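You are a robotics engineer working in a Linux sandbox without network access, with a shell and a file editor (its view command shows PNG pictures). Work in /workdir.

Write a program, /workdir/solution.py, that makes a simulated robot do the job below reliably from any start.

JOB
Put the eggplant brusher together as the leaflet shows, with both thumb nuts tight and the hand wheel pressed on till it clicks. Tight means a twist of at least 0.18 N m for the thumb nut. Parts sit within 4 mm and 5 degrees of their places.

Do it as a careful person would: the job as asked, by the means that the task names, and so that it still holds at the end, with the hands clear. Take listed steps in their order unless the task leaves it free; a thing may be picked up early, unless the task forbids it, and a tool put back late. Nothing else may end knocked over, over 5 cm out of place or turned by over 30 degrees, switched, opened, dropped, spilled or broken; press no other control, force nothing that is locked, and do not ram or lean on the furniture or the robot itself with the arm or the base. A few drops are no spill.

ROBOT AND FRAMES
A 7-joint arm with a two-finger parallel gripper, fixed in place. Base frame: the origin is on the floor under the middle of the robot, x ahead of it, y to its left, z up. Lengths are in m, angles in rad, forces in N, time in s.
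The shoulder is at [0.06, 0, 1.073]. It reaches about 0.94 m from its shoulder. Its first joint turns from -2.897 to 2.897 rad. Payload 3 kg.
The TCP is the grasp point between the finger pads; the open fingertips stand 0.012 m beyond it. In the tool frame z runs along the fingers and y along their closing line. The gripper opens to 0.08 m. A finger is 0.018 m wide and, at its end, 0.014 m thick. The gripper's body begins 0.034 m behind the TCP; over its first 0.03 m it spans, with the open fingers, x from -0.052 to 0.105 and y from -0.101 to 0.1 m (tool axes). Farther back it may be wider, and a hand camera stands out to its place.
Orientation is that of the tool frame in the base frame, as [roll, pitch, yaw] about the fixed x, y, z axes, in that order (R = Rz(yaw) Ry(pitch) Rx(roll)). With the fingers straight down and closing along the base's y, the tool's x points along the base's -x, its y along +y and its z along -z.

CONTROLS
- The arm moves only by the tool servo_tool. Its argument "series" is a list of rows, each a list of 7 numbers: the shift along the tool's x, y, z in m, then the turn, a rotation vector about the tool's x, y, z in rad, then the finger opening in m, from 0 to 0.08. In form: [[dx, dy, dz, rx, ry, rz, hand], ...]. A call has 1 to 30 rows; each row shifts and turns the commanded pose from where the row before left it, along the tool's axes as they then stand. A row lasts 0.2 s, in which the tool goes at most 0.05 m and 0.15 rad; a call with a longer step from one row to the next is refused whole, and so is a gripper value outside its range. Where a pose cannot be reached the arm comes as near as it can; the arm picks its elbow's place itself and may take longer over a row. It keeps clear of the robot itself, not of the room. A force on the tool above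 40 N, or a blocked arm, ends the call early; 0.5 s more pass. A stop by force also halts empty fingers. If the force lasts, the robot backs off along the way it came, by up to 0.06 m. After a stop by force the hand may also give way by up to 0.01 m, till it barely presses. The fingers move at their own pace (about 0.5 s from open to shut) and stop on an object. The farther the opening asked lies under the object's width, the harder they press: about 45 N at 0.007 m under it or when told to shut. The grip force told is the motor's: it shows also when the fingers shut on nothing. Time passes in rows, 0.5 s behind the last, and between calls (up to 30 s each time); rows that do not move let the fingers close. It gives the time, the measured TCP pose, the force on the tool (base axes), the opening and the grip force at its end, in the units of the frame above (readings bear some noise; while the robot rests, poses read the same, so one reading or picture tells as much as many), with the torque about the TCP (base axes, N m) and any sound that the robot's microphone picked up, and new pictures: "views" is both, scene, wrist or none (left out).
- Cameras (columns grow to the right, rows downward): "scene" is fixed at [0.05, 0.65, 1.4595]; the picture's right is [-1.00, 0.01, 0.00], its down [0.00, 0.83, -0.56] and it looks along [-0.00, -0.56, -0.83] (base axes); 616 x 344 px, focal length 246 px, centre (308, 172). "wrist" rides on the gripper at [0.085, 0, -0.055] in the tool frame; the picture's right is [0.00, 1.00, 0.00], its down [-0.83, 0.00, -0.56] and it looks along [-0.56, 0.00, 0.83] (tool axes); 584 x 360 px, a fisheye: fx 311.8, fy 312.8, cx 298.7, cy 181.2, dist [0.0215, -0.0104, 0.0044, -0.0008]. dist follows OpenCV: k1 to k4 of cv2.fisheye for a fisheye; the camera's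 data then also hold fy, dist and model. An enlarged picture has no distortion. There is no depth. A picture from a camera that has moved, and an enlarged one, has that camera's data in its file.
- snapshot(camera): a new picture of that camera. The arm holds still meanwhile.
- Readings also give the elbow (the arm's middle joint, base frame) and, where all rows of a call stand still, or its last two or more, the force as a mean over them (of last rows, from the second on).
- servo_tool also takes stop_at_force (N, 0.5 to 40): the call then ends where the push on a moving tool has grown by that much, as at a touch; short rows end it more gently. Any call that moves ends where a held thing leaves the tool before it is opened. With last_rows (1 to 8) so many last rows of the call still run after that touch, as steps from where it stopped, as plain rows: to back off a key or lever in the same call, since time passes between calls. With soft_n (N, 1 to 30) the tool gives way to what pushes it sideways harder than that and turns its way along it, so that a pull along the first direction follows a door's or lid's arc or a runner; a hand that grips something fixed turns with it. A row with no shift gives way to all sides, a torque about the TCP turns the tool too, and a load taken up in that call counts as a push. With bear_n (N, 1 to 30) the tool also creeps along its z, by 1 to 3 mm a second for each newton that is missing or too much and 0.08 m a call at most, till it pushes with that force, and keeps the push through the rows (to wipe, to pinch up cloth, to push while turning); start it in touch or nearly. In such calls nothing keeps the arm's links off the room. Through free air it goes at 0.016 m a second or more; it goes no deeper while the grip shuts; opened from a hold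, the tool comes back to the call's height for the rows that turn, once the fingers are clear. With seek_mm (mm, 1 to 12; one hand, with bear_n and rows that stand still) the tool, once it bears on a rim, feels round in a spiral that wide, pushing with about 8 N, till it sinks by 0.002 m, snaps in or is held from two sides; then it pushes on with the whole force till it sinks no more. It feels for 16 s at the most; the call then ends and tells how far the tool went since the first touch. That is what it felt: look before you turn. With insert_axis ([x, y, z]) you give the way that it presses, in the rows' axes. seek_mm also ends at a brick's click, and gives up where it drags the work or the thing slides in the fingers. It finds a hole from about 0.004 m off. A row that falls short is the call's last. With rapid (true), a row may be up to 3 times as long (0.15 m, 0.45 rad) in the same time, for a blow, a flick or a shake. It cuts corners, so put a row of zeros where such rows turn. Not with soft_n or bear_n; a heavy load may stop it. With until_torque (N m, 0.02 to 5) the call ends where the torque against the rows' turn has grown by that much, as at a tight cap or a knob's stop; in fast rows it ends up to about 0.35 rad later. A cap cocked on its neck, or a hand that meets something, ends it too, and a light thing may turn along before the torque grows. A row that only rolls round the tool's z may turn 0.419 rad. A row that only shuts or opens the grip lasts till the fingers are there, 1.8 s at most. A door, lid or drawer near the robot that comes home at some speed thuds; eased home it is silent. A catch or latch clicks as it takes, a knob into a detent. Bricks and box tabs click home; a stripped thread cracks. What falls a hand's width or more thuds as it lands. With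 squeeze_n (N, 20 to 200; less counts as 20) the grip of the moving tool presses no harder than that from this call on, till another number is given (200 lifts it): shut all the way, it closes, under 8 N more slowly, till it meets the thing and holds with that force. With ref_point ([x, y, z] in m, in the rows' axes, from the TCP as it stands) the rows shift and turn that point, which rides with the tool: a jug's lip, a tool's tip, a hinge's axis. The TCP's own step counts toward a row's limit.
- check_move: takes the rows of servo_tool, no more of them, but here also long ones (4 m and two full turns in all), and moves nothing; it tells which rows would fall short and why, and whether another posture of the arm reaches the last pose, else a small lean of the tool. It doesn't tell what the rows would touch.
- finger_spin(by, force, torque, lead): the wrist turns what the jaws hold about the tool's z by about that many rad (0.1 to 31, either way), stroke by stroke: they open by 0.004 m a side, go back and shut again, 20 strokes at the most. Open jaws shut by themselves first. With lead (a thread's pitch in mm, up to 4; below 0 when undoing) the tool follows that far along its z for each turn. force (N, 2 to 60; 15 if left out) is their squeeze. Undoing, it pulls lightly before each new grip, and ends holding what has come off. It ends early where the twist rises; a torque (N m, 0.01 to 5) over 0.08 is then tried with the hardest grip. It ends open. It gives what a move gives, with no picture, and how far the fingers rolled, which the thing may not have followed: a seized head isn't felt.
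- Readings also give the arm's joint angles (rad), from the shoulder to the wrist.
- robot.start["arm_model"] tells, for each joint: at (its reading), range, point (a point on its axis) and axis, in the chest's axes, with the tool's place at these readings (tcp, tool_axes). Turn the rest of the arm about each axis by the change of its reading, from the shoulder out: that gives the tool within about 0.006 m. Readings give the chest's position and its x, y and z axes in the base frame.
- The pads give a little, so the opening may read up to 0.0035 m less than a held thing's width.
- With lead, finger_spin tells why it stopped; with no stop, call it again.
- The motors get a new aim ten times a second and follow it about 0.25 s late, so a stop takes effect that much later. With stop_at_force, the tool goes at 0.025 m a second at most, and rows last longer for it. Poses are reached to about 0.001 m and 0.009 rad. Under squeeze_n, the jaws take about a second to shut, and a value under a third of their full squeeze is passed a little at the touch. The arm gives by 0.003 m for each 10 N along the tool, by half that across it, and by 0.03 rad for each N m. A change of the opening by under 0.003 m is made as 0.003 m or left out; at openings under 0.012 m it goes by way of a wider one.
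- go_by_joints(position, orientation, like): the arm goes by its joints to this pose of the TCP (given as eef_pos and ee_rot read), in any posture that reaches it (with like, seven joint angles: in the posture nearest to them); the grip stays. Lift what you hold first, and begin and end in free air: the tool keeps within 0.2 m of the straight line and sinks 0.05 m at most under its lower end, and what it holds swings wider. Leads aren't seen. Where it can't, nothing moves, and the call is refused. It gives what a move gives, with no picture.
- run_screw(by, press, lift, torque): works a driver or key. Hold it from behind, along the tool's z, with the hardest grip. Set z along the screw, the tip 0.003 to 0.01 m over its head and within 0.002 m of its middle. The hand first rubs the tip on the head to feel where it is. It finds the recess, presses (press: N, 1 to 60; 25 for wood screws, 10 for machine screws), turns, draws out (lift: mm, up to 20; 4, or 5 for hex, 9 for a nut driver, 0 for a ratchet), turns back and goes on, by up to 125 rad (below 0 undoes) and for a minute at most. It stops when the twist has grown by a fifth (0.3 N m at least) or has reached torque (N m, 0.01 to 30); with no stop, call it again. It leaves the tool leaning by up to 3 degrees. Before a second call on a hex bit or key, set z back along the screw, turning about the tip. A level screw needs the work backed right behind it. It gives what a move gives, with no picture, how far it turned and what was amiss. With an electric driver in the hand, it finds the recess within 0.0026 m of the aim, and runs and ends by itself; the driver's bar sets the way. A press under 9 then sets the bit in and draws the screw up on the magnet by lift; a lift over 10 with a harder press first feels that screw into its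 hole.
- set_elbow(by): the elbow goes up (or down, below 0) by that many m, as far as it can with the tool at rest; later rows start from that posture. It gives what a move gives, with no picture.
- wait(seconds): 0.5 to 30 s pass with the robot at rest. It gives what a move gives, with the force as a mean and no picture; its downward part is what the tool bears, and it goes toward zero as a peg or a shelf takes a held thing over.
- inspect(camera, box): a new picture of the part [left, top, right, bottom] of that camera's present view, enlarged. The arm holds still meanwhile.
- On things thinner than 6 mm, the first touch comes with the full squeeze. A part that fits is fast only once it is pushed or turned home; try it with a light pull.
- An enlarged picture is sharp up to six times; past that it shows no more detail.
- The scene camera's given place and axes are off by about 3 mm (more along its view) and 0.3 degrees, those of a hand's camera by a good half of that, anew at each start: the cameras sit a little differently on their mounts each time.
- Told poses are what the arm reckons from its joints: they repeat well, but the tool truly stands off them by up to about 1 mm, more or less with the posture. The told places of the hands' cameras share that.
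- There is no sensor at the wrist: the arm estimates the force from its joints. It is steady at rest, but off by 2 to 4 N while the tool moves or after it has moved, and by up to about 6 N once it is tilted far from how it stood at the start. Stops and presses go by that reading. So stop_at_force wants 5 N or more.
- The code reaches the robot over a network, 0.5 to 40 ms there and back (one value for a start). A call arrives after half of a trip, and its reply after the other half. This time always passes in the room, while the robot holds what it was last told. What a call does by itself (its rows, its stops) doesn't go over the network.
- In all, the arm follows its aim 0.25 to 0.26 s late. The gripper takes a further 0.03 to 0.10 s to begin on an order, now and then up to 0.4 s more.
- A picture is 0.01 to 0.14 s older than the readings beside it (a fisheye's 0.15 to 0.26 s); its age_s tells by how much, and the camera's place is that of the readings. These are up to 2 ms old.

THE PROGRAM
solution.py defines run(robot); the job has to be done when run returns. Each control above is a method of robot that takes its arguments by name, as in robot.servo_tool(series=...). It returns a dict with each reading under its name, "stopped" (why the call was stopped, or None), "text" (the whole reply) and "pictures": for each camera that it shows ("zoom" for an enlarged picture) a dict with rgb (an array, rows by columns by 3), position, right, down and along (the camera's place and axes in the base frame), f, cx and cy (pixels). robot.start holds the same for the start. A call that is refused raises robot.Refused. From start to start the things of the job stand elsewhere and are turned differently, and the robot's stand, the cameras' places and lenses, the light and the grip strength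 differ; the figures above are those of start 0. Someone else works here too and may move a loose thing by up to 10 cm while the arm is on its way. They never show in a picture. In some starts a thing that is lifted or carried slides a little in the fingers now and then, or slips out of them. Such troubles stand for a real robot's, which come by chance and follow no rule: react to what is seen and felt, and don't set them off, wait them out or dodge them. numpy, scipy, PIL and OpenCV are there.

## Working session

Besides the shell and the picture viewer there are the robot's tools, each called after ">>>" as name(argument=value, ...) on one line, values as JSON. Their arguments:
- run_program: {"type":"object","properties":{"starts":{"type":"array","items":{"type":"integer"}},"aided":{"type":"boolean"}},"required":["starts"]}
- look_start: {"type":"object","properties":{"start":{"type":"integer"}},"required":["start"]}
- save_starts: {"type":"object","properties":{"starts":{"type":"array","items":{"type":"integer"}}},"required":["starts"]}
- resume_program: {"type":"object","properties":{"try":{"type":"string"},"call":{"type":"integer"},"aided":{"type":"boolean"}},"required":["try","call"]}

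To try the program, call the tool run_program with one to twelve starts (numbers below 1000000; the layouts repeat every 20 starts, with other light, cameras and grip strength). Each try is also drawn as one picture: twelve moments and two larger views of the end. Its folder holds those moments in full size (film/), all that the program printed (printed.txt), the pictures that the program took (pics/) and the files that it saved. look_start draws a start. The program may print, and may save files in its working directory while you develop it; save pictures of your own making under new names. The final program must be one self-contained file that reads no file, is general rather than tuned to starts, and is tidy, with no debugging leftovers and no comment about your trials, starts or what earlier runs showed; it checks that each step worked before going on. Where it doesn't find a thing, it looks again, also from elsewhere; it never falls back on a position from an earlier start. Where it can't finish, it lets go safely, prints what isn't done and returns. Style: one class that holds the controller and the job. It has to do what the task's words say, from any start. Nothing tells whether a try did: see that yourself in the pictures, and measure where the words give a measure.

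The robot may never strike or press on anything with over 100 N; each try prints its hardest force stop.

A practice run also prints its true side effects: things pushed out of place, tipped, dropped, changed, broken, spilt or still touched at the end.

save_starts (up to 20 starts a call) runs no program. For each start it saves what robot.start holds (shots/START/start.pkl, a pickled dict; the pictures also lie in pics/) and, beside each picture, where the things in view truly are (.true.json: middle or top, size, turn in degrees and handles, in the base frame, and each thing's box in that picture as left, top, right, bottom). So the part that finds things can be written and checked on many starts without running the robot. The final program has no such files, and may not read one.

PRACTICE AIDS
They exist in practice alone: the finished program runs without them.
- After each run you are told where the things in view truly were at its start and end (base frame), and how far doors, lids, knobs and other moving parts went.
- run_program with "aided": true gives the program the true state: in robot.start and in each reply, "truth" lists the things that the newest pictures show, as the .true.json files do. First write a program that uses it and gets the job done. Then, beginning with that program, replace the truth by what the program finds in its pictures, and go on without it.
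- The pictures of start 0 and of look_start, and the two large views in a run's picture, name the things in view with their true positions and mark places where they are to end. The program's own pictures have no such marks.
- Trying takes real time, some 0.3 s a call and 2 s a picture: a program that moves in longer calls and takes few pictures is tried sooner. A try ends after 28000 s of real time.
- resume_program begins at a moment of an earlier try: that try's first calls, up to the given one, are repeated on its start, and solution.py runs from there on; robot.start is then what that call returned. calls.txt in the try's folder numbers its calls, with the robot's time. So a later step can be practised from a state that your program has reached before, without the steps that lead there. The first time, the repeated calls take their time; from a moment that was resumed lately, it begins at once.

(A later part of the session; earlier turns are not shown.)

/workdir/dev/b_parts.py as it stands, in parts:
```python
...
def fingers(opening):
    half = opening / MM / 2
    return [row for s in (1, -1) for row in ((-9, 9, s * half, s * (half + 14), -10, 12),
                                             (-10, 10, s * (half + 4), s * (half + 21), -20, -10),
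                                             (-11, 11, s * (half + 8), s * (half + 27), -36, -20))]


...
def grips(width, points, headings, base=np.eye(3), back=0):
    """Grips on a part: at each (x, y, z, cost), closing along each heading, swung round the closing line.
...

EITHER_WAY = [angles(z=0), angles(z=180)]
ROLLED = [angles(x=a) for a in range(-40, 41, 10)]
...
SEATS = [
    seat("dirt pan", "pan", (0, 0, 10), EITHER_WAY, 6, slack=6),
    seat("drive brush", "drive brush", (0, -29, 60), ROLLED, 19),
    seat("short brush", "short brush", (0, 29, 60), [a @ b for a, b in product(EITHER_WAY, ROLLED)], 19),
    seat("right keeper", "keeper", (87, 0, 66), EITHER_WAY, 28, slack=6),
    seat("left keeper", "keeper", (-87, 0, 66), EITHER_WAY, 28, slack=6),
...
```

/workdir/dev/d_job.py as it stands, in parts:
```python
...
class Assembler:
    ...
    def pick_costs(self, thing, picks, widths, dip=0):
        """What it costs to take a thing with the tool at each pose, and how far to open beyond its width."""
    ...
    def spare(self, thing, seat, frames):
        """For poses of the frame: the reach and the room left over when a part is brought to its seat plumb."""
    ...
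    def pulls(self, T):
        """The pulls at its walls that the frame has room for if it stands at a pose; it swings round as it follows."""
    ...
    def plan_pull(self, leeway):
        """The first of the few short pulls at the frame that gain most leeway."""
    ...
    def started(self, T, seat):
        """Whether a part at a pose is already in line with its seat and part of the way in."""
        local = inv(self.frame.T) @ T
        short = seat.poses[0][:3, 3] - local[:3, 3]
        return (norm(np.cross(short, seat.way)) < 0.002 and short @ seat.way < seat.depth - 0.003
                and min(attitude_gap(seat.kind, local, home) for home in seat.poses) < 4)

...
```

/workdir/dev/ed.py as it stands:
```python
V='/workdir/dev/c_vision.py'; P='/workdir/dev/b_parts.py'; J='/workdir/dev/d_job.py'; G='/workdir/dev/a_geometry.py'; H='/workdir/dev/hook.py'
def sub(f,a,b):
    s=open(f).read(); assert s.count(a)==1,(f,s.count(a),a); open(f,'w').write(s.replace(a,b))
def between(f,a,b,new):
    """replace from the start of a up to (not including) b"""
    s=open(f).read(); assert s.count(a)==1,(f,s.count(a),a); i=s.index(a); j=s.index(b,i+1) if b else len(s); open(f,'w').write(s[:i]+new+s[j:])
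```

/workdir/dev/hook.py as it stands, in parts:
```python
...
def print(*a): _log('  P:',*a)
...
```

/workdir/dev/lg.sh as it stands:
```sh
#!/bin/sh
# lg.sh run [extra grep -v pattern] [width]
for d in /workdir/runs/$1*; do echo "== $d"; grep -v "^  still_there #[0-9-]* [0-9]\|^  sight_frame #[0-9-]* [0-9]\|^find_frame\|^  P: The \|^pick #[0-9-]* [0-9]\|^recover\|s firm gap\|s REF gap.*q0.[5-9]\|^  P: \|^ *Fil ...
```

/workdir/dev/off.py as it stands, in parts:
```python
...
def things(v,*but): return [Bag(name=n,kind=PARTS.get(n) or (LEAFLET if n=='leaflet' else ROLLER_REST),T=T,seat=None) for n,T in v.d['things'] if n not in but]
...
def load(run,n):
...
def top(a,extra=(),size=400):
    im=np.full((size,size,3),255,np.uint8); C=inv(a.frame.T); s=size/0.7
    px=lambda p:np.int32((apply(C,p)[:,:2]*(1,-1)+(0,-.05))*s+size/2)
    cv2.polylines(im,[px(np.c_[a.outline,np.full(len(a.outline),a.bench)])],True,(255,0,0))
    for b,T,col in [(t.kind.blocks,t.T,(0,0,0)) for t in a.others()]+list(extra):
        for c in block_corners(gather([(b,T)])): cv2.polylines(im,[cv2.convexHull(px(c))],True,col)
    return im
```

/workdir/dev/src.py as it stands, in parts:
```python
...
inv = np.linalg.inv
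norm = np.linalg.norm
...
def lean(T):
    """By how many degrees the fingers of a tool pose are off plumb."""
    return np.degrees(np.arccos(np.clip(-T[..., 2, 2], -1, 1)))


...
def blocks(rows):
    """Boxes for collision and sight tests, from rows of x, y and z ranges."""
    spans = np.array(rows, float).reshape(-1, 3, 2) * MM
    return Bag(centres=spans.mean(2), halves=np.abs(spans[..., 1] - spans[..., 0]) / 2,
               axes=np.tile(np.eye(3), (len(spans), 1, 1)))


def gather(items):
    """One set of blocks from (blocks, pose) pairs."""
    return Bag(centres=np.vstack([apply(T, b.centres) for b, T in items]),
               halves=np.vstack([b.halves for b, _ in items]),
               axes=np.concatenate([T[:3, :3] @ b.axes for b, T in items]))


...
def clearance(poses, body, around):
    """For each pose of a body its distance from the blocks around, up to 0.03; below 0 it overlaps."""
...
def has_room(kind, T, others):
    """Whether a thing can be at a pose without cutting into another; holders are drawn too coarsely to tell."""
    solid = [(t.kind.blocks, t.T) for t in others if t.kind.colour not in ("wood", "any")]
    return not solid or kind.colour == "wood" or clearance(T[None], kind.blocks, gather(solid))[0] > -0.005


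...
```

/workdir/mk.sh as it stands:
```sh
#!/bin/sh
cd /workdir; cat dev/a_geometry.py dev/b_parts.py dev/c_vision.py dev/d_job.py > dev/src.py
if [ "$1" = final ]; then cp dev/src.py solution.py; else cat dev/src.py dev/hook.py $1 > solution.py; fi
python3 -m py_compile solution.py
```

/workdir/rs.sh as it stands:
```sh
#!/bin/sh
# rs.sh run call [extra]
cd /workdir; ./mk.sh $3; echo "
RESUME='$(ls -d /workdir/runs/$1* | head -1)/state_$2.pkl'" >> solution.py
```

```bash
cd /workdir; python3 - <<'E'
exec(open('dev/ed.py').read())
sub(V,'''    """Whether a thing can be at a pose without cutting into another; holders are drawn too coarsely to tell."""
    solid = [(t.kind.blocks, t.T) for t in others if t.kind.colour not in ("wood", "any")]
    return not solid or kind.colour == "wood" or clearance(T[None], kind.blocks, gather(solid))[0] > -0.005
''','''    """Whether a thing can be at a pose without cutting into another; holders and seats are drawn too coarsely to tell."""
    solid = [(t.kind.blocks, t.T) for t in others if t.kind.colour not in ("wood", "any")]
    at_seat = any(off_line(seat, inv(t.T) @ T) < 0.008 for t in others if t.name == "frame"
                  for seat in SEATS if seat.kind is kind)
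    return not solid or at_seat or kind.colour == "wood" or clearance(T[None], kind.blocks, gather(solid))[0] > -0.005
''')
sub(P,'''EITHER_WAY = [''','''def off_line(seat, T):
    """How far a pose on the frame lies off the line along which a part enters its seat."""
    return norm(np.cross((T - seat.poses[0])[:3, 3], seat.way))


EITHER_WAY = [''')
sub(J,'''        short = seat.poses[0][:3, 3] - local[:3, 3]
        return (norm(np.cross(short, seat.way)) < 0.002 and short @ seat.way < seat.depth - 0.003
''','''        return (off_line(seat, local) < 0.002 and (seat.poses[0] - local)[:3, 3] @ seat.way < seat.depth - 0.003
''')
E
./rs.sh 051_start343 341
```

```text
(no output)
```

>>> resume_program(try="051_start343", call=341, aided=true)

```text
start 343: the program ran to its end; ended at 6901 s after 2847 calls; force stops 0; side effects: none; picture: runs/053_start343/film.png
truly, at the start (base frame, m): brusher frame middle [0.619, 0.47, 0.791], turned -138.0 degrees; dirt pan middle [0.733, 0.365, 0.751], turned -132.0 degrees; drive brush middle [0.402, 0.678, 0.769], turned -33.0 degrees; short brush middle [0.45, 0.628, 0.769], turned -33.0 degrees; bearing keeper middle [0.392, 0.426, 0.758], turned -20.0 degrees; bearing keeper middle [0.331, 0.531, 0.75], turned 30.0 degrees; splash guard middle [0.533, 0.338, 0.79], turned -49.0 degrees; thumb nut middle [0.562, 0.568, 0.748], turned -136.0 degrees; thumb nut middle [0.51, 0.249, 0.756], turned -177.0 degrees; hand wheel middle [0.578, 0.234, 0.775], turned -139.0 degrees; seed packet middle [0.22, 0.65, 0.749], turned -41.0 degrees
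truly, at the end (base frame, m): brusher frame middle [0.586, 0.463, 0.791], turned -141.0 degrees; dirt pan middle [0.588, 0.463, 0.761], turned -141.0 degrees; drive brush middle [0.554, 0.474, 0.801], turned 129.0 degrees; short brush middle [0.606, 0.441, 0.801], turned -50.0 degrees; bearing keeper middle [0.653, 0.518, 0.817], turned -142.0 degrees; bearing keeper middle [0.519, 0.408, 0.817], turned 40.0 degrees; splash guard middle [0.53, 0.335, 0.79], turned -49.0 degrees; thumb nut middle [0.653, 0.518, 0.835], turned 118.0 degrees; thumb nut middle [0.519, 0.408, 0.835], turned 94.0 degrees; hand wheel middle [0.299, 0.467, 0.766], turned 16.0 degrees; seed packet middle [0.22, 0.65, 0.749], turned -41.0 degrees; roller rest middle [0.421, 0.647, 0.747], turned -33.0 degrees; fittings board middle [0.495, 0.334, 0.752], turned -49.0 degrees; seed packet middle [0.312, 0.742, 0.749], turned -48.0 degrees; brown mailer right inner wall middle [0.176, 0.729, 0.741], turned to -0.0 degrees (shut 90.0, open 0.0); brown mailer right wall top middle [0.153, 0.752, 0.741], turned to -0.0 degrees (shut 90.0, open 0.0)
truly, parts that move: brown mailer right inner wall turns from 90 (shut) to 0 (open) degrees: -0 at the start, -0 to -0 on the way, -0 at the end; brown mailer right wall top turns from 90 (shut) to 0 (open) degrees: -0 at the start, -0 to -0 on the way, -0 at the end; brown mailer right front ear turns from 90 (shut) to 0 (open) degrees: -0 at the start, -0 to -0 on the way, -0 at the end; brown mailer right outer wall turns from 90 (shut) to 0 (open) degrees: -0 at the start, -0 to -0 on the way, -0 at the end
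```

```bash
cd /workdir; dev/lg.sh 053 'finger_spin' 130 | head -60
```

```text
== /workdir/runs/053_start343
--- right thumb nut try 0 at #341
plan_seat #341-341 nut cost 10 lean 4/0 at [ 0. 0. 16.] margin 12.0/8.0
plan_seat #341-341 nut none
plan_seat #341-341 nut cost 0 lean 0/0 at [ 0. 0. 16.] margin 12.0/8.0
plan_aside #341-341 nut cost 29 lean 8/8 at [ 0. 1. 19.] margin 12.0/8.0
locate #341-348 nut tilt 0.0 z 8.0 err [-0.7 0.2 1.2] d2
plan_seat #348-348 nut cost 0 lean 0/0 at [ 0. 0. 16.] margin 12.0/8.0
--- right keeper try 1 at #365
set_down #365-373 
locate #373-380 keeper tilt 0.0 z 65.9 err [-1.1 0.2 0.1] d9
plan_seat #380-380 keeper cost 22 lean 8/8 at [ 0. 0. 20.] margin 12.0/8.0
fetch #380-394 SETBACK the keeper does not come free
--- right keeper try 2 at #394
locate #394-401 keeper tilt 0.0 z 66.0 err [-1.2 -0.1 0.2] d13
plan_seat #401-401 keeper cost 22 lean 8/8 at [ 0. 0. 20.] margin 12.0/8.0
fetch #401-415 SETBACK the keeper does not come free
--- right keeper try 3 at #415
locate #415-422 keeper tilt 0.0 z 66.1 err [-0.9 0.9 0.4] d17
plan_seat #422-422 keeper cost 21 lean 8/8 at [ 0. 0. 20.] margin 12.0/8.0
insert #443-444 short 1.5 force [-0.5, 1.4, -0.2]
confirm #447-454 right keeper [0.5 -0.4 -0.3 | 0.2 -0.4 0.5] q0.93 f0.87 seen 1.75 d25
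--- right thumb nut try 0 at #454
plan_seat #454-454 nut cost 7 lean 0/0 at [ 0. 0. 16.] margin 12.0/8.0
plan_seat #454-454 nut none
plan_seat #454-454 nut cost 0 lean 0/0 at [ 0. 0. 16.] margin 12.0/8.0
plan_aside #454-454 nut cost 21 lean 9/8 at [ 0. 1. 19.] margin 12.0/8.0
locate #454-461 nut tilt 0.0 z 8.0 err [-0.7 1. 1.2] d27
plan_seat #461-461 nut cost 0 lean 0/0 at [ 0. 0. 16.] margin 12.0/8.0
insert #482-483 short 7.0 force [-2.4, 0.6, -0.1]
tighten #483-489 
confirm #489-497 right thumb nut [-0.2 0.2 0.1 | 1.5 -0.2 -0.0] q0.94 f0.89 seen 1.36 d35
--- left thumb nut try 0 at #497
locate #497-504 nut tilt 0.0 z -0.0 err [-0.6 0.6 1.2] d37
plan_seat #504-504 nut none
plan_seat #504-504 nut cost 0 lean 0/0 at [ 0. 0. 16.] margin 12.0/8.0
plan_aside #504-504 nut cost 19 lean 8/8 at [-1. 1. 19.] margin 12.0/8.0
set_down #515-524 
locate #524-531 nut tilt 0.0 z -0.0 err [-0.3 0.3 1.2] d42
plan_seat #531-531 nut cost 0 lean 0/0 at [ 0. 0. 16.] margin 12.0/8.0
 check_hold #539-541 REF gap 24.3 [-1.2 0.0 1.2 | -0.1 -0.5 0.0] q1.00 d44
insert #552-553 short 7.5 force [-0.5, 2.3, -1.0]
tighten #553-557 
confirm #557-565 left thumb nut [0.4 0.2 0.5 | -0.6 -0.0 -0.0] q0.94 f0.89 seen 1.92 d50
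--- hand wheel try 0 at #565
locate #565-572 wheel tilt 0.0 z 34.8 err [-1.3 0.4 1. ] d52
plan_seat #572-572 wheel none
plan_seat #572-572 wheel none
plan_seat #572-572 wheel none
plan_seat #572-572 wheel none
plan_seat #572-572 wheel none
plan_seat #572-572 wheel none
plan_seat #572-572 wheel none
plan_seat #572-572 wheel none
plan_seat #572-572 wheel none
plan_seat #572-572 wheel none
plan_seat #572-572 wheel none
plan_seat #572-572 wheel none
plan_seat #572-572 wheel none
plan_aside #572-572 wheel cost 5 lean 0/0 at [9. 0. 2.] margin 12.0/8.0
```

```bash
cd /workdir; dev/lg.sh 053 'plan_seat' 110 | sed -n '/hand wheel try 0/,$p' | head -24; cat > dev/w1.py <<'E'
exec(open('/workdir/dev/sim.py').read().split("if __name__")[0])
a=load('053',565); w=a.things[3]; seat=SEATS[7]
print(a.spare(w,seat,a.frame.T[None]))
b=a.plan_pull(lambda f:a.spare(w,seat,f)); print(b.leeway,b.first)
P=list(a.pulls(a.frame.T)); print(len(P),{(tuple(np.round(p.grip[:3,3]*1000)),tuple(np.round(p.grip[:3,2],2))) for p in P})
k=a.frame.kind; g=k.grips[lean(a.frame.T@k.grips)<35]
c,m=a.pick_costs(a.frame,a.frame.T@g,np.full(len(g),.018))
cl=np.min([clearance(g,blocks(fingers(0)),gather([(t.kind.blocks,t.home)])) for t in a.things if t.seat],0)
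for x,y,z in zip(g,c,cl):
    if np.isfinite(y): print(np.round(x[:3,3]*1000),np.round(x[:3,2],2),np.round(x[:3,0],1),round(y),round(z*1000,1))
cv2.imwrite('/workdir/v/a.png',top(a,size=600))
E
export OMP_NUM_THREADS=1; python3 dev/w1.py
```

```text
--- hand wheel try 0 at #565
locate #565-572 wheel tilt 0.0 z 34.8 err [-1.3 0.4 1. ] d52
plan_aside #572-572 wheel cost 5 lean 0/0 at [9. 0. 2.] margin 12.0/8.0
set_down #583-591 
locate #591-598 wheel tilt 0.0 z 26.8 err [-0.7 0.4 1. ] d57
plan_aside #598-598 wheel cost 0 lean 0/0 at [9. 0. 2.] margin 12.0/8.0
set_down #609-617 
locate #617-624 wheel tilt 7.4 z 23.6 err [-0.4 0.2 0.1] d62
plan_aside #624-624 wheel cost 4 lean 7/0 at [9. 0. 2.] margin 12.0/8.0
set_down #635-643 
locate #643-650 wheel tilt 7.7 z 24.0 err [-0.8 0.5 0.5] d67
plan_aside #650-650 wheel cost 5 lean 8/0 at [9. 0. 2.] margin 12.0/8.0
set_down #661-669 
locate #669-676 wheel tilt 7.3 z 24.2 err [-0.6 0.4 0.6] d72
plan_aside #676-676 wheel cost 4 lean 7/0 at [9. 0. 2.] margin 12.0/8.0
set_down #687-695 
locate #695-702 wheel tilt 7.7 z 24.2 err [-0.3 -0.1 0.7] d77
plan_aside #702-702 wheel cost 5 lean 8/0 at [9. 0. 2.] margin 12.0/8.0
plan_aside #702-702 wheel cost 5 lean 8/0 at [9. 0. 2.] margin 12.0/8.0
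set_down #713-721 
locate #721-728 wheel tilt 7.6 z 23.2 err [-0.3 0.4 -0.3] d82
plan_aside #728-728 wheel cost 5 lean 8/0 at [9. 0. 2.] margin 12.0/8.0
plan_aside #728-728 wheel cost 5 lean 8/0 at [9. 0. 2.] margin 12.0/8.0
set_down #739-747 
[-0.00606648]
-0.006066476947708889 None
0 set()
[ 87. -61.  70.] [ 0.  0. -1.] [-0. -1.  0.] 30 2.2
[ 87. -61.  70.] [-0.   -0.14 -0.99] [-0.  -1.   0.1] 27 2.6
[ 87. -61.  70.] [ 0.  0. -1.] [0. 1. 0.] 30 2.2
[ 87. -61.  70.] [-0.   -0.14 -0.99] [ 0.   1.  -0.1] 27 2.6
[ 87. -61.  70.] [-0.   -0.26 -0.97] [ 0.   1.  -0.3] 26 0.7
[87. 61. 70.] [ 0.  0. -1.] [-0. -1.  0.] 36 2.0
[87. 61. 70.] [ 0.  0. -1.] [0. 1. 0.] 36 2.0
[-87. -61.  70.] [ 0.  0. -1.] [-0. -1.  0.] 32 1.9
[-87. -61.  70.] [-0.   -0.14 -0.99] [-0.  -1.   0.1] 29 2.1
[-87. -61.  70.] [ 0.  0. -1.] [0. 1. 0.] 32 1.9
[-87. -61.  70.] [-0.   -0.14 -0.99] [ 0.   1.  -0.1] 29 2.1
[-87. -61.  70.] [-0.   -0.26 -0.97] [ 0.   1.  -0.3] 28 -0.2
[-87.  61.  70.] [ 0.  0. -1.] [-0. -1.  0.] 31 2.0
[-87.  61.  70.] [ 0.    0.14 -0.99] [-0.  -1.  -0.1] 29 2.3
[-87.  61.  70.] [ 0.    0.26 -0.97] [-0.  -1.  -0.3] 28 1.0
[-87.  61.  70.] [ 0.  0. -1.] [0. 1. 0.] 31 2.0
[-87.  61.  70.] [ 0.    0.14 -0.99] [0.  1.  0.1] 29 2.3
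```

View /workdir/v/a.png

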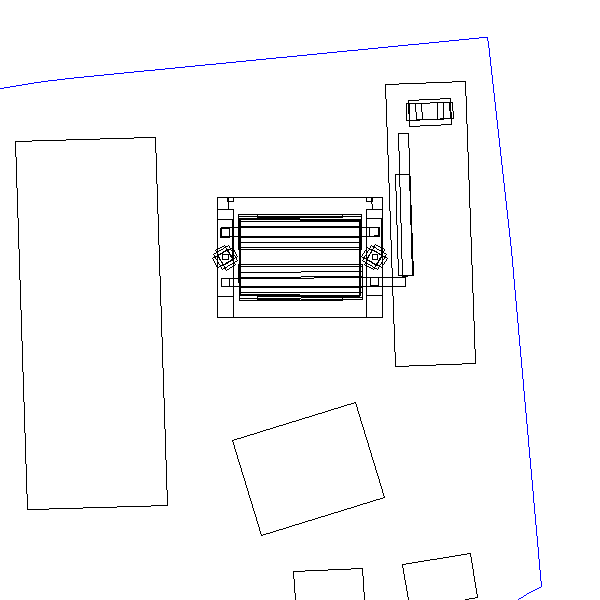

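```bash
cd /workdir; cat mk.sh; wc -l dev/[abcd]_*.py; grep -n "def " dev/d_job.py
```

```text
#!/bin/sh
cd /workdir; cat dev/a_geometry.py dev/b_parts.py dev/c_vision.py dev/d_job.py > dev/src.py
if [ "$1" = final ]; then cp dev/src.py solution.py; else cat dev/src.py dev/hook.py $1 > solution.py; fi
python3 -m py_compile solution.py
   171 dev/a_geometry.py
   206 dev/b_parts.py
   448 dev/c_vision.py
  1284 dev/d_job.py
  2109 total
20:    def __init__(self, robot):
52:    def tool(self):
55:    def call(self, control, **arguments):
63:    def lose_hold(self):
68:    def follow(self, targets, step=0.04, **options):
88:    def glide(self, target, **options):
97:    def move(self, target, **options):
104:    def creep(self, target):
108:    def settle(self):
116:    def set_opening(self, opening):
123:    def raised(self, poses):
129:    def climb(self, start):
140:    def rise(self):
145:    def travel(self, target):
162:    def carry(self, target):
182:    def kinematics(self, joints):
196:    def postures(self, poses):
222:    def reaches(self, *paths):
228:    def others(self, *but):
236:    def carried(self, thing):
240:    def beside(self, thing):
243:    def obstacles(self, near, *but, dip=0):
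254:    def picture(self, point, half):
272:    def mark_field(self, view):
282:    def on_bench(self, points, margin):
285:    def ground(self, thing):
293:    def viewpoints(self, points, distance, elevation, count, but=(), start=0):
317:    def look(self, points, half, distance, elevation, count=1, **choice):
325:    def look_at(self, thing, least=0.0):
331:    def remeasure(self, thing, views, spread):
336:    def search(self, thing, views, heights, guess=None, least=FOUND):
345:    def update(self, views, *but):
363:    def find_frame(self):
378:    def calibrate(self):
399:    def touch_wall(self):
418:    def survey(self, wanted=()):
441:    def chart(self, views):
449:    def take_note(self, thing, views):
467:    def locate(self, thing):
490:    def room(self, poses, openings, around, ways=(np.zeros(3),)):
499:    def screened(self, thing, tools):
505:    def pick_costs(self, thing, picks, widths, dip=0):
519:    def snags(self, thing, poses):
524:    def put_costs(self, thing, puts, widths, entry):
538:    def plan(self, thing, goals, extra, entry, slant=MOST_LEAN, tip=0, closing=0 * UP):
579:    def plan_seat(self, thing, seat, closing=0 * UP):
584:    def free_spots(self, thing):
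603:    def serves(self, thing, T, seat, better):
611:    def plan_rests(self, thing, attitudes):
629:    def plan_aside(self, thing, seat, tumble=True):
650:    def plan_drag(self, thing, plumb):
655:        def merit(way):
670:    def plan_ledge(self, thing):
672:        def merit(way):
679:    def plan_slide(self, thing, merit, longest, step, plumb):
707:    def plan_pry(self, thing, seat):
736:    def spare(self, thing, seat, frames):
754:    def plan_shift(self, thing, seat):
758:    def plan_retreat(self, thing, seat):
760:        def leeway(frames):
776:    def plan_release(self, thing, seat):
778:        def leeway(frames):
784:    def frame_blocks(self):
787:    def pulls(self, T):
815:    def plan_pull(self, leeway):
836:    def next_move(self, thing, seat):
857:    def reach_for(self, thing, plan):
865:    def shut_on(self, thing, plan):
871:    def take_hold(self, thing, plan):
886:    def lift(self, thing, plan):
891:    def still_there(self, thing):
900:    def check_hold(self, doubt=0.05):
909:    def sight_frame(self, views):
926:    def let_go(self, margin):
932:    def set_down(self, plan):
941:    def fetch(self, thing, plan):
948:    def pry(self, thing, plan):
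963:    def lay_aside(self, thing, plan):
970:    def drag(self, thing, plan):
983:    def shift_frame(self, _, plan):
995:    def tool_at(self, seat, home, out):
999:    def shortfall(self, seat, home):
1002:    def present(self, seat, home):
1025:    def check_keeper(self, views, home):
1033:    def slot_in(self, seat, home):
1053:    def insert(self, seat, home):
1066:    def draw_back(self, seat, home):
1071:    def tighten(self, seat):
1086:    def press_on(self, seat, home):
1098:    def confirm(self, thing, seat, home):
1112:    def note_seat(self, thing, seat):
1121:    def set_up(self):
1131:    def take(self, seat):
1147:    def urgency(self, thing, seat):
1153:    def started(self, T, seat):
1160:    def open_seats(self):
1163:    def fit_part(self):
1192:    def put_away(self):
1200:    def recover(self):
1211:    def persist(self, step):
1223:    def clear_away(self):
1233:    def assemble(self):
1242:def backed(T):
1247:def fingertips_on(thing, leans):
1258:def askew(grips, roll):
1267:def levelled(kind, T):
1278:def crowding(room, least):
1283:def run(robot):
```

```bash
cd /workdir; cat dev/a_geometry.py dev/b_parts.py
```

```text
"""Assembles the eggplant brusher: pan, brushes, keepers, thumb nuts, hand wheel, splash guard.

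Every thing is found by its colour and outline in the hand camera's pictures and then measured by
fitting its edges. Grips are chosen against a block model of the hand and of what stands around.
Drawings of the parts are in mm and degrees; all else is in m and rad.
"""
from itertools import islice, product
from types import SimpleNamespace as Bag

import cv2
import numpy as np
from scipy.spatial.transform import Rotation

MM = 1e-3
UP = np.array([0.0, 0.0, 1.0])
DOWN = np.diag([-1.0, 1.0, -1.0])  # the tool's axes with the fingers straight down
MOST_LEAN = 62  # degrees by which the fingers may be off plumb
inv = np.linalg.inv
norm = np.linalg.norm


# ---------------------------------------------------------------- geometry

def turn(vector):
    return Rotation.from_rotvec(vector).as_matrix()


def turn_vector(R):
    return Rotation.from_matrix(R).as_rotvec()


def angles(x=0, y=0, z=0):
    """A turn in degrees about x, then y, then z."""
    return Rotation.from_euler("xyz", [x, y, z], degrees=True).as_matrix()


def pose(point=(0, 0, 0), R=np.eye(3)):
    T = np.eye(4)
    T[:3, :3], T[:3, 3] = R, point
    return T


def drawn(x, y, z, R=np.eye(3)):
    """A pose given in mm."""
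    return pose(np.array([x, y, z]) * MM, R)


def shifted(T, by):
    T = T.copy()
    T[..., :3, 3] += by
    return T


def blend(A, B, share):
    """The pose at a share of the straight way from one pose to another."""
    swing = turn_vector(A[:3, :3].T @ B[:3, :3]) * np.clip(share, 0, 1)
    return pose(A[:3, 3] + share * (B[:3, 3] - A[:3, 3]), A[:3, :3] @ turn(swing))


def apply(T, points):
    return np.asarray(points) @ T[:3, :3].T + T[:3, 3]


def unit(v):
    return v / np.maximum(norm(v, axis=-1, keepdims=True), 1e-12)


def lean(T):
    """By how many degrees the fingers of a tool pose are off plumb."""
    return np.degrees(np.arccos(np.clip(-T[..., 2, 2], -1, 1)))


def hull(points):
    return cv2.convexHull(np.float32(points[:, :2]))[:, 0]


def inset(outline, points):
    """How far points lie inside a convex outline, seen from above."""
    sides = unit(np.roll(outline, -1, 0) - outline)
    inward = np.c_[-sides[:, 1], sides[:, 0]]
    return (points[..., :2] @ inward.T - (outline * inward).sum(1)).min(-1)


def prism(outline, z0, z1, R=np.eye(3)):
    """A convex solid; each edge holds its two ends and the normals of its two faces."""
    n = len(outline)
    low, high = (np.c_[np.array(outline, float), np.full(n, z)] * MM @ R.T for z in (z0, z1))
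    following = np.roll(np.arange(n), -1)
    up = np.tile(R[:, 2], (n, 1))
    side = unit(np.cross(low[following] - low, up))
    normals = np.vstack([side, -up[:1], up[:1]])
    edges = np.concatenate([np.stack([low, low[following], side, -up], 1),
                            np.stack([high, high[following], side, up], 1),
                            np.stack([low[following], high[following], side, side[following]], 1)])
    return Bag(corners=np.vstack([low, high]), normals=normals, edges=edges,
               offsets=(normals * np.vstack([low, low[:1], high[:1]])).sum(1))


def box(x0, x1, y0, y1, z0, z1):
    (x0, x1), (y0, y1) = sorted((x0, x1)), sorted((y0, y1))
    return prism([(x0, y0), (x1, y0), (x1, y1), (x0, y1)], z0, z1)


def cylinder(radius, z0, z1, R=np.eye(3), centre=(0, 0), sides=24):
    a = np.arange(sides) * 2 * np.pi / sides
    return prism(np.c_[np.cos(a), np.sin(a)] * radius + centre, z0, z1, R)


def hole(radius, z, facing, R=np.eye(3)):
    """The edges of a hole's rim in a face that looks along +z or -z."""
    edges = cylinder(radius, z - 1, z, R, sides=16).edges[16:32]
    edges[:, 2], edges[:, 3] = 0, R[:, 2] * facing
    return edges


def blocks(rows):
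    """Boxes for collision and sight tests, from rows of x, y and z ranges."""
    spans = np.array(rows, float).reshape(-1, 3, 2) * MM
    return Bag(centres=spans.mean(2), halves=np.abs(spans[..., 1] - spans[..., 0]) / 2,
               axes=np.tile(np.eye(3), (len(spans), 1, 1)))


def gather(items):
    """One set of blocks from (blocks, pose) pairs."""
    return Bag(centres=np.vstack([apply(T, b.centres) for b, T in items]),
               halves=np.vstack([b.halves for b, _ in items]),
               axes=np.concatenate([T[:3, :3] @ b.axes for b, T in items]))


def block_corners(b):
    signs = np.array(list(product((-1, 1), repeat=3)))
    return b.centres[:, None] + (signs * b.halves[:, None]) @ b.axes.transpose(0, 2, 1)


def clearance(poses, body, around):
    """For each pose of a body its distance from the blocks around, up to 0.03; below 0 it overlaps."""
    R = np.einsum("nji,mjk->nmki", poses[:, :3, :3], around.axes)
    offset = np.einsum("nji,nmj->nmi", poses[:, :3, :3], around.centres - poses[:, None, :3, 3])
    between = offset[:, :, None] - body.centres
    spread = np.abs(R)
    gaps = np.maximum(
        (np.abs(between) - body.halves - np.einsum("nmki,mk->nmi", spread, around.halves)[:, :, None]).max(3),
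        (np.abs(between @ R.swapaxes(2, 3)) - body.halves @ spread.swapaxes(2, 3) - around.halves[:, None]).max(3))
    n, m, k = np.nonzero(gaps < 0.01)
    edgewise = unit(np.cross(np.eye(3)[None, :, None], R[n, m][:, None]).reshape(-1, 9, 3))
    more = (np.abs(edgewise @ between[n, m, k][..., None]) - np.abs(edgewise) @ body.halves[k][..., None]
            - np.abs(edgewise @ R[n, m].swapaxes(1, 2)) @ around.halves[m][..., None])[..., 0]
    gaps[n, m, k] = np.maximum(gaps[n, m, k], np.where(norm(edgewise, axis=2) > 0.5, more, -1).max(1))
    return np.minimum(gaps.min((1, 2)), 0.03)


def behind_blocks(around, points, eye):
    """Which points the blocks hide from the eye."""
    start = np.einsum("nmi,mij->nmj", points[:, None] - around.centres, around.axes)
    way = np.einsum("ni,mij->nmj", eye - points, around.axes)
    way[np.abs(way) < 1e-9] = 1e-9
    slack = np.sign(way) * np.maximum(around.halves - 0.3 * MM, 0.1 * MM)
    enter, leave = ((-slack - start) / way).max(2), ((slack - start) / way).min(2)
    return (np.minimum(leave, 0.95) > np.maximum(enter, 0.005)).any(1)


def behind_solids(solids, points, eye):
    """Which points the convex solids hide from the eye."""
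    hidden = np.zeros(len(points), bool)
    for solid in solids:
        way = (eye - points) @ solid.normals.T
        way[np.abs(way) < 1e-9] = 1e-9
        t = (solid.offsets - 0.15 * MM - points @ solid.normals.T) / way
        hidden |= np.where(way > 0, t, 1).min(1) > np.maximum(np.where(way < 0, t, 0).max(1), 0)
    return hidden


# ---------------------------------------------------------------- the hand and the parts

def fingers(opening):
    half = opening / MM / 2
    return [row for s in (1, -1) for row in ((-9, 9, s * half, s * (half + 14), -10, 12),
                                             (-10, 10, s * (half + 4), s * (half + 21), -20, -10),
                                             (-11, 11, s * (half + 8), s * (half + 27), -36, -20))]


def hand(opening):
    return blocks(fingers(opening) + [(-20, 20, -102, 102, -115, -35), (-53, -20, -17, 17, -90, -45),
                                      (20, 75, -7, 7, -105, -68), (72, 111, -16, 16, -92, -48),
                                      (-50, 50, -50, 50, -260, -95)])


def grips(width, points, headings, base=np.eye(3), back=0):
    """Grips on a part: at each (x, y, z, cost), closing along each heading, swung round the closing line.

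    back: how far the TCP stays short of the point, along the fingers.
    """
    swings = [0, 8, -8] + [s * a for a in range(15, 180, 15) for s in (1, -1)] + [180]
    turns = [base @ angles(z=heading) @ angles(y=swing) @ DOWN for heading, swing in product(headings, swings)]
    return [(drawn(x, y, z, R) @ drawn(0, 0, -back), cost, width * MM) for (x, y, z, cost), R in product(points, turns)]


def part(colour, painted, bulk, spacing, steel=(), holes=(), rests=(np.eye(3),), yaws=180, axis=None, twin=None,
         holds=(), crisp_from=-99, steady=0, fewest=1, sag=0, slide=0):
    """A kind of thing: its solids (painted in its colour, or bare steel), its blocks and its edge points.

    spacing, fewest: how far apart its edge points are, and how many the shortest edge has.
    rests: the ways it can lie, best first. axis: 0 or 2 if it is round about its x or z.
    twin: the turn that makes it look almost the same. holds: its grips.
    crisp_from: the height under which its edges are too rounded to measure by.
    steady: from how many degrees of tilt it falls back onto its rest.
    sag, slide: how far it may hang over sideways in the fingers (degrees), and slide along its y (mm).
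    """
    solids = list(painted) + list(steel)
    samples, bare = [], []
    for owner, edges in [(s, s.edges) for s in solids] + [(None, h) for h in holes]:
        for a, b, first, second in edges:
            n = max(fewest, int(norm(b - a) / (spacing * MM)))
            points = a + (np.arange(n)[:, None] + 0.5) / n * (b - a)
            points = points[points[:, 2] > crisp_from * MM]
            for other in solids:
                if owner is not None and other is not owner:
                    points = points[(other.offsets - points @ other.normals.T).min(1) < -0.4 * MM]
            samples += [(p, unit(b - a), first, second) for p in points]
            bare += [any(owner is s for s in steel)] * len(points)
    points, tangents, first, second = np.array(samples).transpose(1, 0, 2)
    corners = np.vstack([s.corners for s in solids])
    low, high = corners.min(0), corners.max(0)
    return Bag(colour=colour, colours={colour}, solids=solids, painted=painted, blocks=blocks(bulk), corners=corners,
               middle=(low + high) / 2, size=(high - low).max(), height=(high - low)[2],
               rests=rests, steady=steady, yaws=yaws, axis=axis, twin=twin, sag=sag, slide=slide, points=points,
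               tangents=tangents, bare=np.array(bare), first=first, second=second, sharp=(first * second).sum(1) < 0.7,
               grips=np.array([g[0] for g in holds]), costs=np.array([g[1] for g in holds], float),
               widths=np.array([g[2] for g in holds]))


def joined(kind, other, at):
    """How a kind of thing looks with another one seated on it."""
    def placed(solids):
        return [Bag(corners=apply(at, s.corners), normals=s.normals @ R.T, offsets=s.offsets + s.normals @ R.T @ at[:3, 3])
                for s in solids]

    R = at[:3, :3]
    whole = Bag(**vars(kind))
    whole.colours = kind.colours | other.colours
    whole.solids, whole.painted = kind.solids + placed(other.solids), kind.painted + placed(other.painted)
    added = dict(points=apply(at, other.points), tangents=other.tangents @ R.T, first=other.first @ R.T,
                 second=other.second @ R.T, sharp=other.sharp, bare=np.ones_like(other.bare))
    for name, rows in added.items():
        setattr(whole, name, np.concatenate([getattr(kind, name), rows]))
    return whole


def frame_part():
    solids, bulk = [box(-96, 96, -70, 70, 0, 10)], [(-96, 96, -70, 70, 0, 10)]
    for s in (1, -1):
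        solids += [box(s * 78, s * 96, -70, 55.5, 10, 55), box(s * 78, s * 96, 55.5, 70, 10, 30),
                   box(s * 84, s * 96, 55.5, 64.5, 30, 74), box(s * 78, s * 96, 64.5, 70, 30, 74)]
        solids += [box(s * 78, s * 96, a, b, 55, 74) for a, b in ((-70, -35.7), (-22.3, 22.3), (35.7, 55.5))]
        solids += [box(s * 93, s * 96, y - 6.7, y + 6.7, 55, 74) for y in (-29, 29) if (s, y) != (1, -29)]
        bulk += [(s * 78, s * 96, -70, 55.5, 0, 74), (s * 84, s * 96, 55.5, 70, 0, 74), (s * 78, s * 84, 64.5, 70, 0, 74),
                 (s * 84, s * 90, -3, 3, 74, 102), (-50, 50, s * 46, s * 50, 10, 14)]
    studs = [cylinder(3, 74, 102, centre=(x, 0), sides=12) for x in (87, -87)]
    holds = grips(18, [(x, y, 70, 0) for x in (87, -87) for y in (-61, 0, 61)], (90, 270))
    return part("green", solids, bulk, 3, steel=studs, twin=pose(R=angles(z=180)), crisp_from=1, holds=holds)


def pan_part():
    outline = [(70, -41), (70, 41), (66.5, 44.5), (-66.5, 44.5), (-70, 41), (-70, -41), (-66.5, -44.5), (66.5, -44.5)]
    bulk = [(-70.5, 70.5, -44.5, 44.5, 0, 1)]
    holds = []
    for s in (1, -1):
        bulk += [(-70.5, 70.5, s * 43.5, s * 44.5, 0, 22), (s * 69.5, s * 70.5, -44.5, 44.5, 0, 22)]
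        holds += grips(3, [(x, s * 44, z, abs(x) / 2 + 3 * (z - 17)) for x in (0, 15, -15, 30, -30, 45, -45)
                           for z in (17, 20)], (0, 180))
        holds += grips(3, [(s * 70, y, 19, 25 + abs(y) / 2) for y in (0, 20, -20)], (90, 270))
    return part("white", [prism(outline, 0, 22)], bulk, 2, holds=holds, crisp_from=21.5, sag=5)


def brush_part(colour, end):
    driven = end > 107
    steel = [cylinder(5, -92, end, ALONG_X, sides=16)] + [cylinder(8, 97.5, 107.5, ALONG_X, sides=16)] * driven
    bulk = [(-72, 72, -y, y, -z, z) for y, z in ((20.7, 6), (18.5, 12), (12, 18.5), (6, 20.7))]
    points = [(x, 0, z, abs(x) / 2 + z - 3) for x in (0, 15, -15, 30, -30, 45, -45) for z in (3, 6)]
    holds = [g for roll in (0, 10, -10, 20, -20, 30, -30) for g in grips(
        41, [(*angles(x=roll) @ p[:3], p[3]) for p in points], (0, 180), base=angles(x=roll))]
    return part(colour, [cylinder(20.7, -72, 72, ALONG_X)], bulk + [(-92, end, -5, 5, -5, 5)], 3, steel=steel,
                axis=0, twin=pose(R=angles(z=180)) if driven else None, holds=holds)


def keeper_part():
    bulk = [(-9, 9, -45, 45, 8, 20), (-5, 5, 24.2, 33.8, 0, 8), (-5, 5, -33.8, -24.2, 0, 8)]
    along = (0, 6, -6, 14, -14, 22, -22, 30, -30, 38, -38)
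    holds = grips(18, [(0, y, z, abs(y) + 2 * abs(z - 20.5)) for y in along for z in (10, 16, 20.5)], (90, 270))
    holds += grips(18, [(0, y, 4, 20 + abs(y)) for y in along[:7]], (90, 270))
    holds += grips(12, [(x, y, 14, 20) for x in (8, -8) for y in (0, 10, -10)], (0, 180), base=angles(x=90))
    holds += grips(67.6, [(0, 0, z, 30) for z in (-2, -5)], (0, 180))  # over both lugs
    return part("dark", [box(*row) for row in bulk], bulk, 1.5, yaws=360, holes=[hole(4, 20, 1), hole(4, 8, -1)],
                rests=(np.eye(3), angles(x=90), angles(y=90), angles(y=180)),
                twin=drawn(0, 0, 28, angles(y=180)), holds=holds, slide=47)


def nut_part():
    bulk = [(-13.3, 13.3, -6, 6, 4, 16), (-6, 6, -13.3, 13.3, 4, 16), (-10, 10, -10, 10, 4, 16), (-7, 7, -7, 7, 0, 4)]
    holds = [g for z, back, cost in ((10, 6, 0), (10, 9, 8), (5, 9, 20))
             for g in grips(26.5, [(0, 0, z, cost)], range(0, 360, 10), back=back)]
    return part("brass", [cylinder(13.2, 4, 16), cylinder(8, 0, 4)], bulk, 1.5, yaws=360, axis=2, holds=holds,
                rests=(np.eye(3), angles(y=90), angles(y=180), angles(y=45)),
                steady=15, holes=[hole(3.3, 16, 1), hole(3.3, 0, -1)], twin=drawn(0, 0, 20, angles(y=180)))


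def wheel_part():
    bulk = [(0, 19, -y, y, -z, z) for y, z in ((27, 9), (23.5, 16), (16, 23.5), (9, 27))]
    holds = [g for roll, (x, back, cost) in product(range(0, 360, 15), ((9, 2, 0), (13, 2, 5), (5, 2, 5), (13, 6, 15), (5, 6, 15)))
             for g in grips(53.5, [(x, 0, 0, cost)], (0, 180), angles(x=roll), back)]
    return part("red", [cylinder(26.8, 0, 16, ALONG_X, sides=32), cylinder(24, 16, 19, ALONG_X, sides=32)], bulk, 2,
                rests=(np.eye(3), angles(y=-90), angles(y=90)), yaws=360, holes=[hole(5.1, 0, -1, ALONG_X)],
                axis=0, twin=drawn(19, 0, 0, angles(z=180)), holds=holds, steady=8)


def guard_part():
    bulk = [(-83, 83, -2.5, 2.5, 0, 85)]
    holds = [g for side, heading in ((-1, 0), (1, 180)) for g in grips(  # off its middle, the camera sees one end whole
        5, [(side * x, 0, z, abs(x - 35) / 2 + z - 72) for x in (*range(-65, 66, 20), 75, -75) for z in (72, 79)], [heading])]
    return part("orange", [box(-82.6, 82.6, -2.45, 2.45, 0.3, 84.7)], bulk, 4, fewest=20,
                rests=(np.eye(3), angles(x=90)), holds=holds)


def plain_part(colour, bulk):
    return part(colour, [box(*bulk[0])], bulk, 5)


ALONG_X = np.array([[0.0, 0, 1], [1, 0, 0], [0, 1, 0]])
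PARTS = {
    "frame": frame_part(),
    "guard": guard_part(),
    "wheel": wheel_part(),
    "drive brush": brush_part("yellow", 122.5),
    "short brush": brush_part("white", 92),
    "pan": pan_part(),
    "keeper": keeper_part(),
    "nut": nut_part(),
    "board": plain_part("wood", [(-165, 165, -47, 47, 0, 8), (-59, 59, 23, 39, 0, 24), (115, 145, -28, 20, 0, 18)]),
    "packet": plain_part("print", [(-26, 26, -40, 40, 0, 18)]),
}
WRIST = blocks([(-80, 80, -80, 80, -75, 75)])
LEAFLET = plain_part("any", [(-215, 215, 0, 6, 0, 315)])
ROLLER_REST = plain_part("wood", [(-75, 75, -58, 58, 0, 13)])


def seat(name, kind, point, turns, depth, way=(0, 0, -1), slant=MOST_LEAN, slack=4):
    """A place on the frame: the poses that a part may take there, and the way and depth by which it goes in.

    slant: how far the fingers may be off plumb there. slack: how far short the hand may bring it.
    """
    return Bag(name=name, kind=PARTS[kind], poses=np.array([drawn(*point, R) for R in turns]),
               depth=depth * MM, way=np.array(way, float), entry=np.array(way) * -(depth + 8) * MM,
               slant=slant, slack=slack * MM)


def off_line(seat, T):
    """How far a pose on the frame lies off the line along which a part enters its seat."""
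    return norm(np.cross((T - seat.poses[0])[:3, 3], seat.way))


EITHER_WAY = [angles(z=0), angles(z=180)]
ROLLED = [angles(x=a) for a in range(-40, 41, 10)]
ANY_HEADING = [angles(z=a) for a in range(0, 360, 30)]
SEATS = [
    seat("dirt pan", "pan", (0, 0, 10), EITHER_WAY, 6, slack=6),
    seat("drive brush", "drive brush", (0, -29, 60), ROLLED, 19),
    seat("short brush", "short brush", (0, 29, 60), [a @ b for a, b in product(EITHER_WAY, ROLLED)], 19),
    seat("right keeper", "keeper", (87, 0, 66), EITHER_WAY, 28, slack=6),
    seat("left keeper", "keeper", (-87, 0, 66), EITHER_WAY, 28, slack=6),
    seat("right thumb nut", "nut", (87, 0, 86), ANY_HEADING, 16, slant=4, slack=11),
    seat("left thumb nut", "nut", (-87, 0, 86), ANY_HEADING, 16, slant=4, slack=11),
    seat("hand wheel", "wheel", (107.5, -29, 60), [angles(x=a) for a in range(0, 360, 15)], 15, (-1, 0, 0), slack=10),
    seat("splash guard", "guard", (0, 60, 30), EITHER_WAY, 44, slack=6),
]
KIT = ["frame", "guard", "board", "wheel", "drive brush", "short brush", "pan", "keeper", "keeper", "nut", "nut",
       "packet", "packet"]
```

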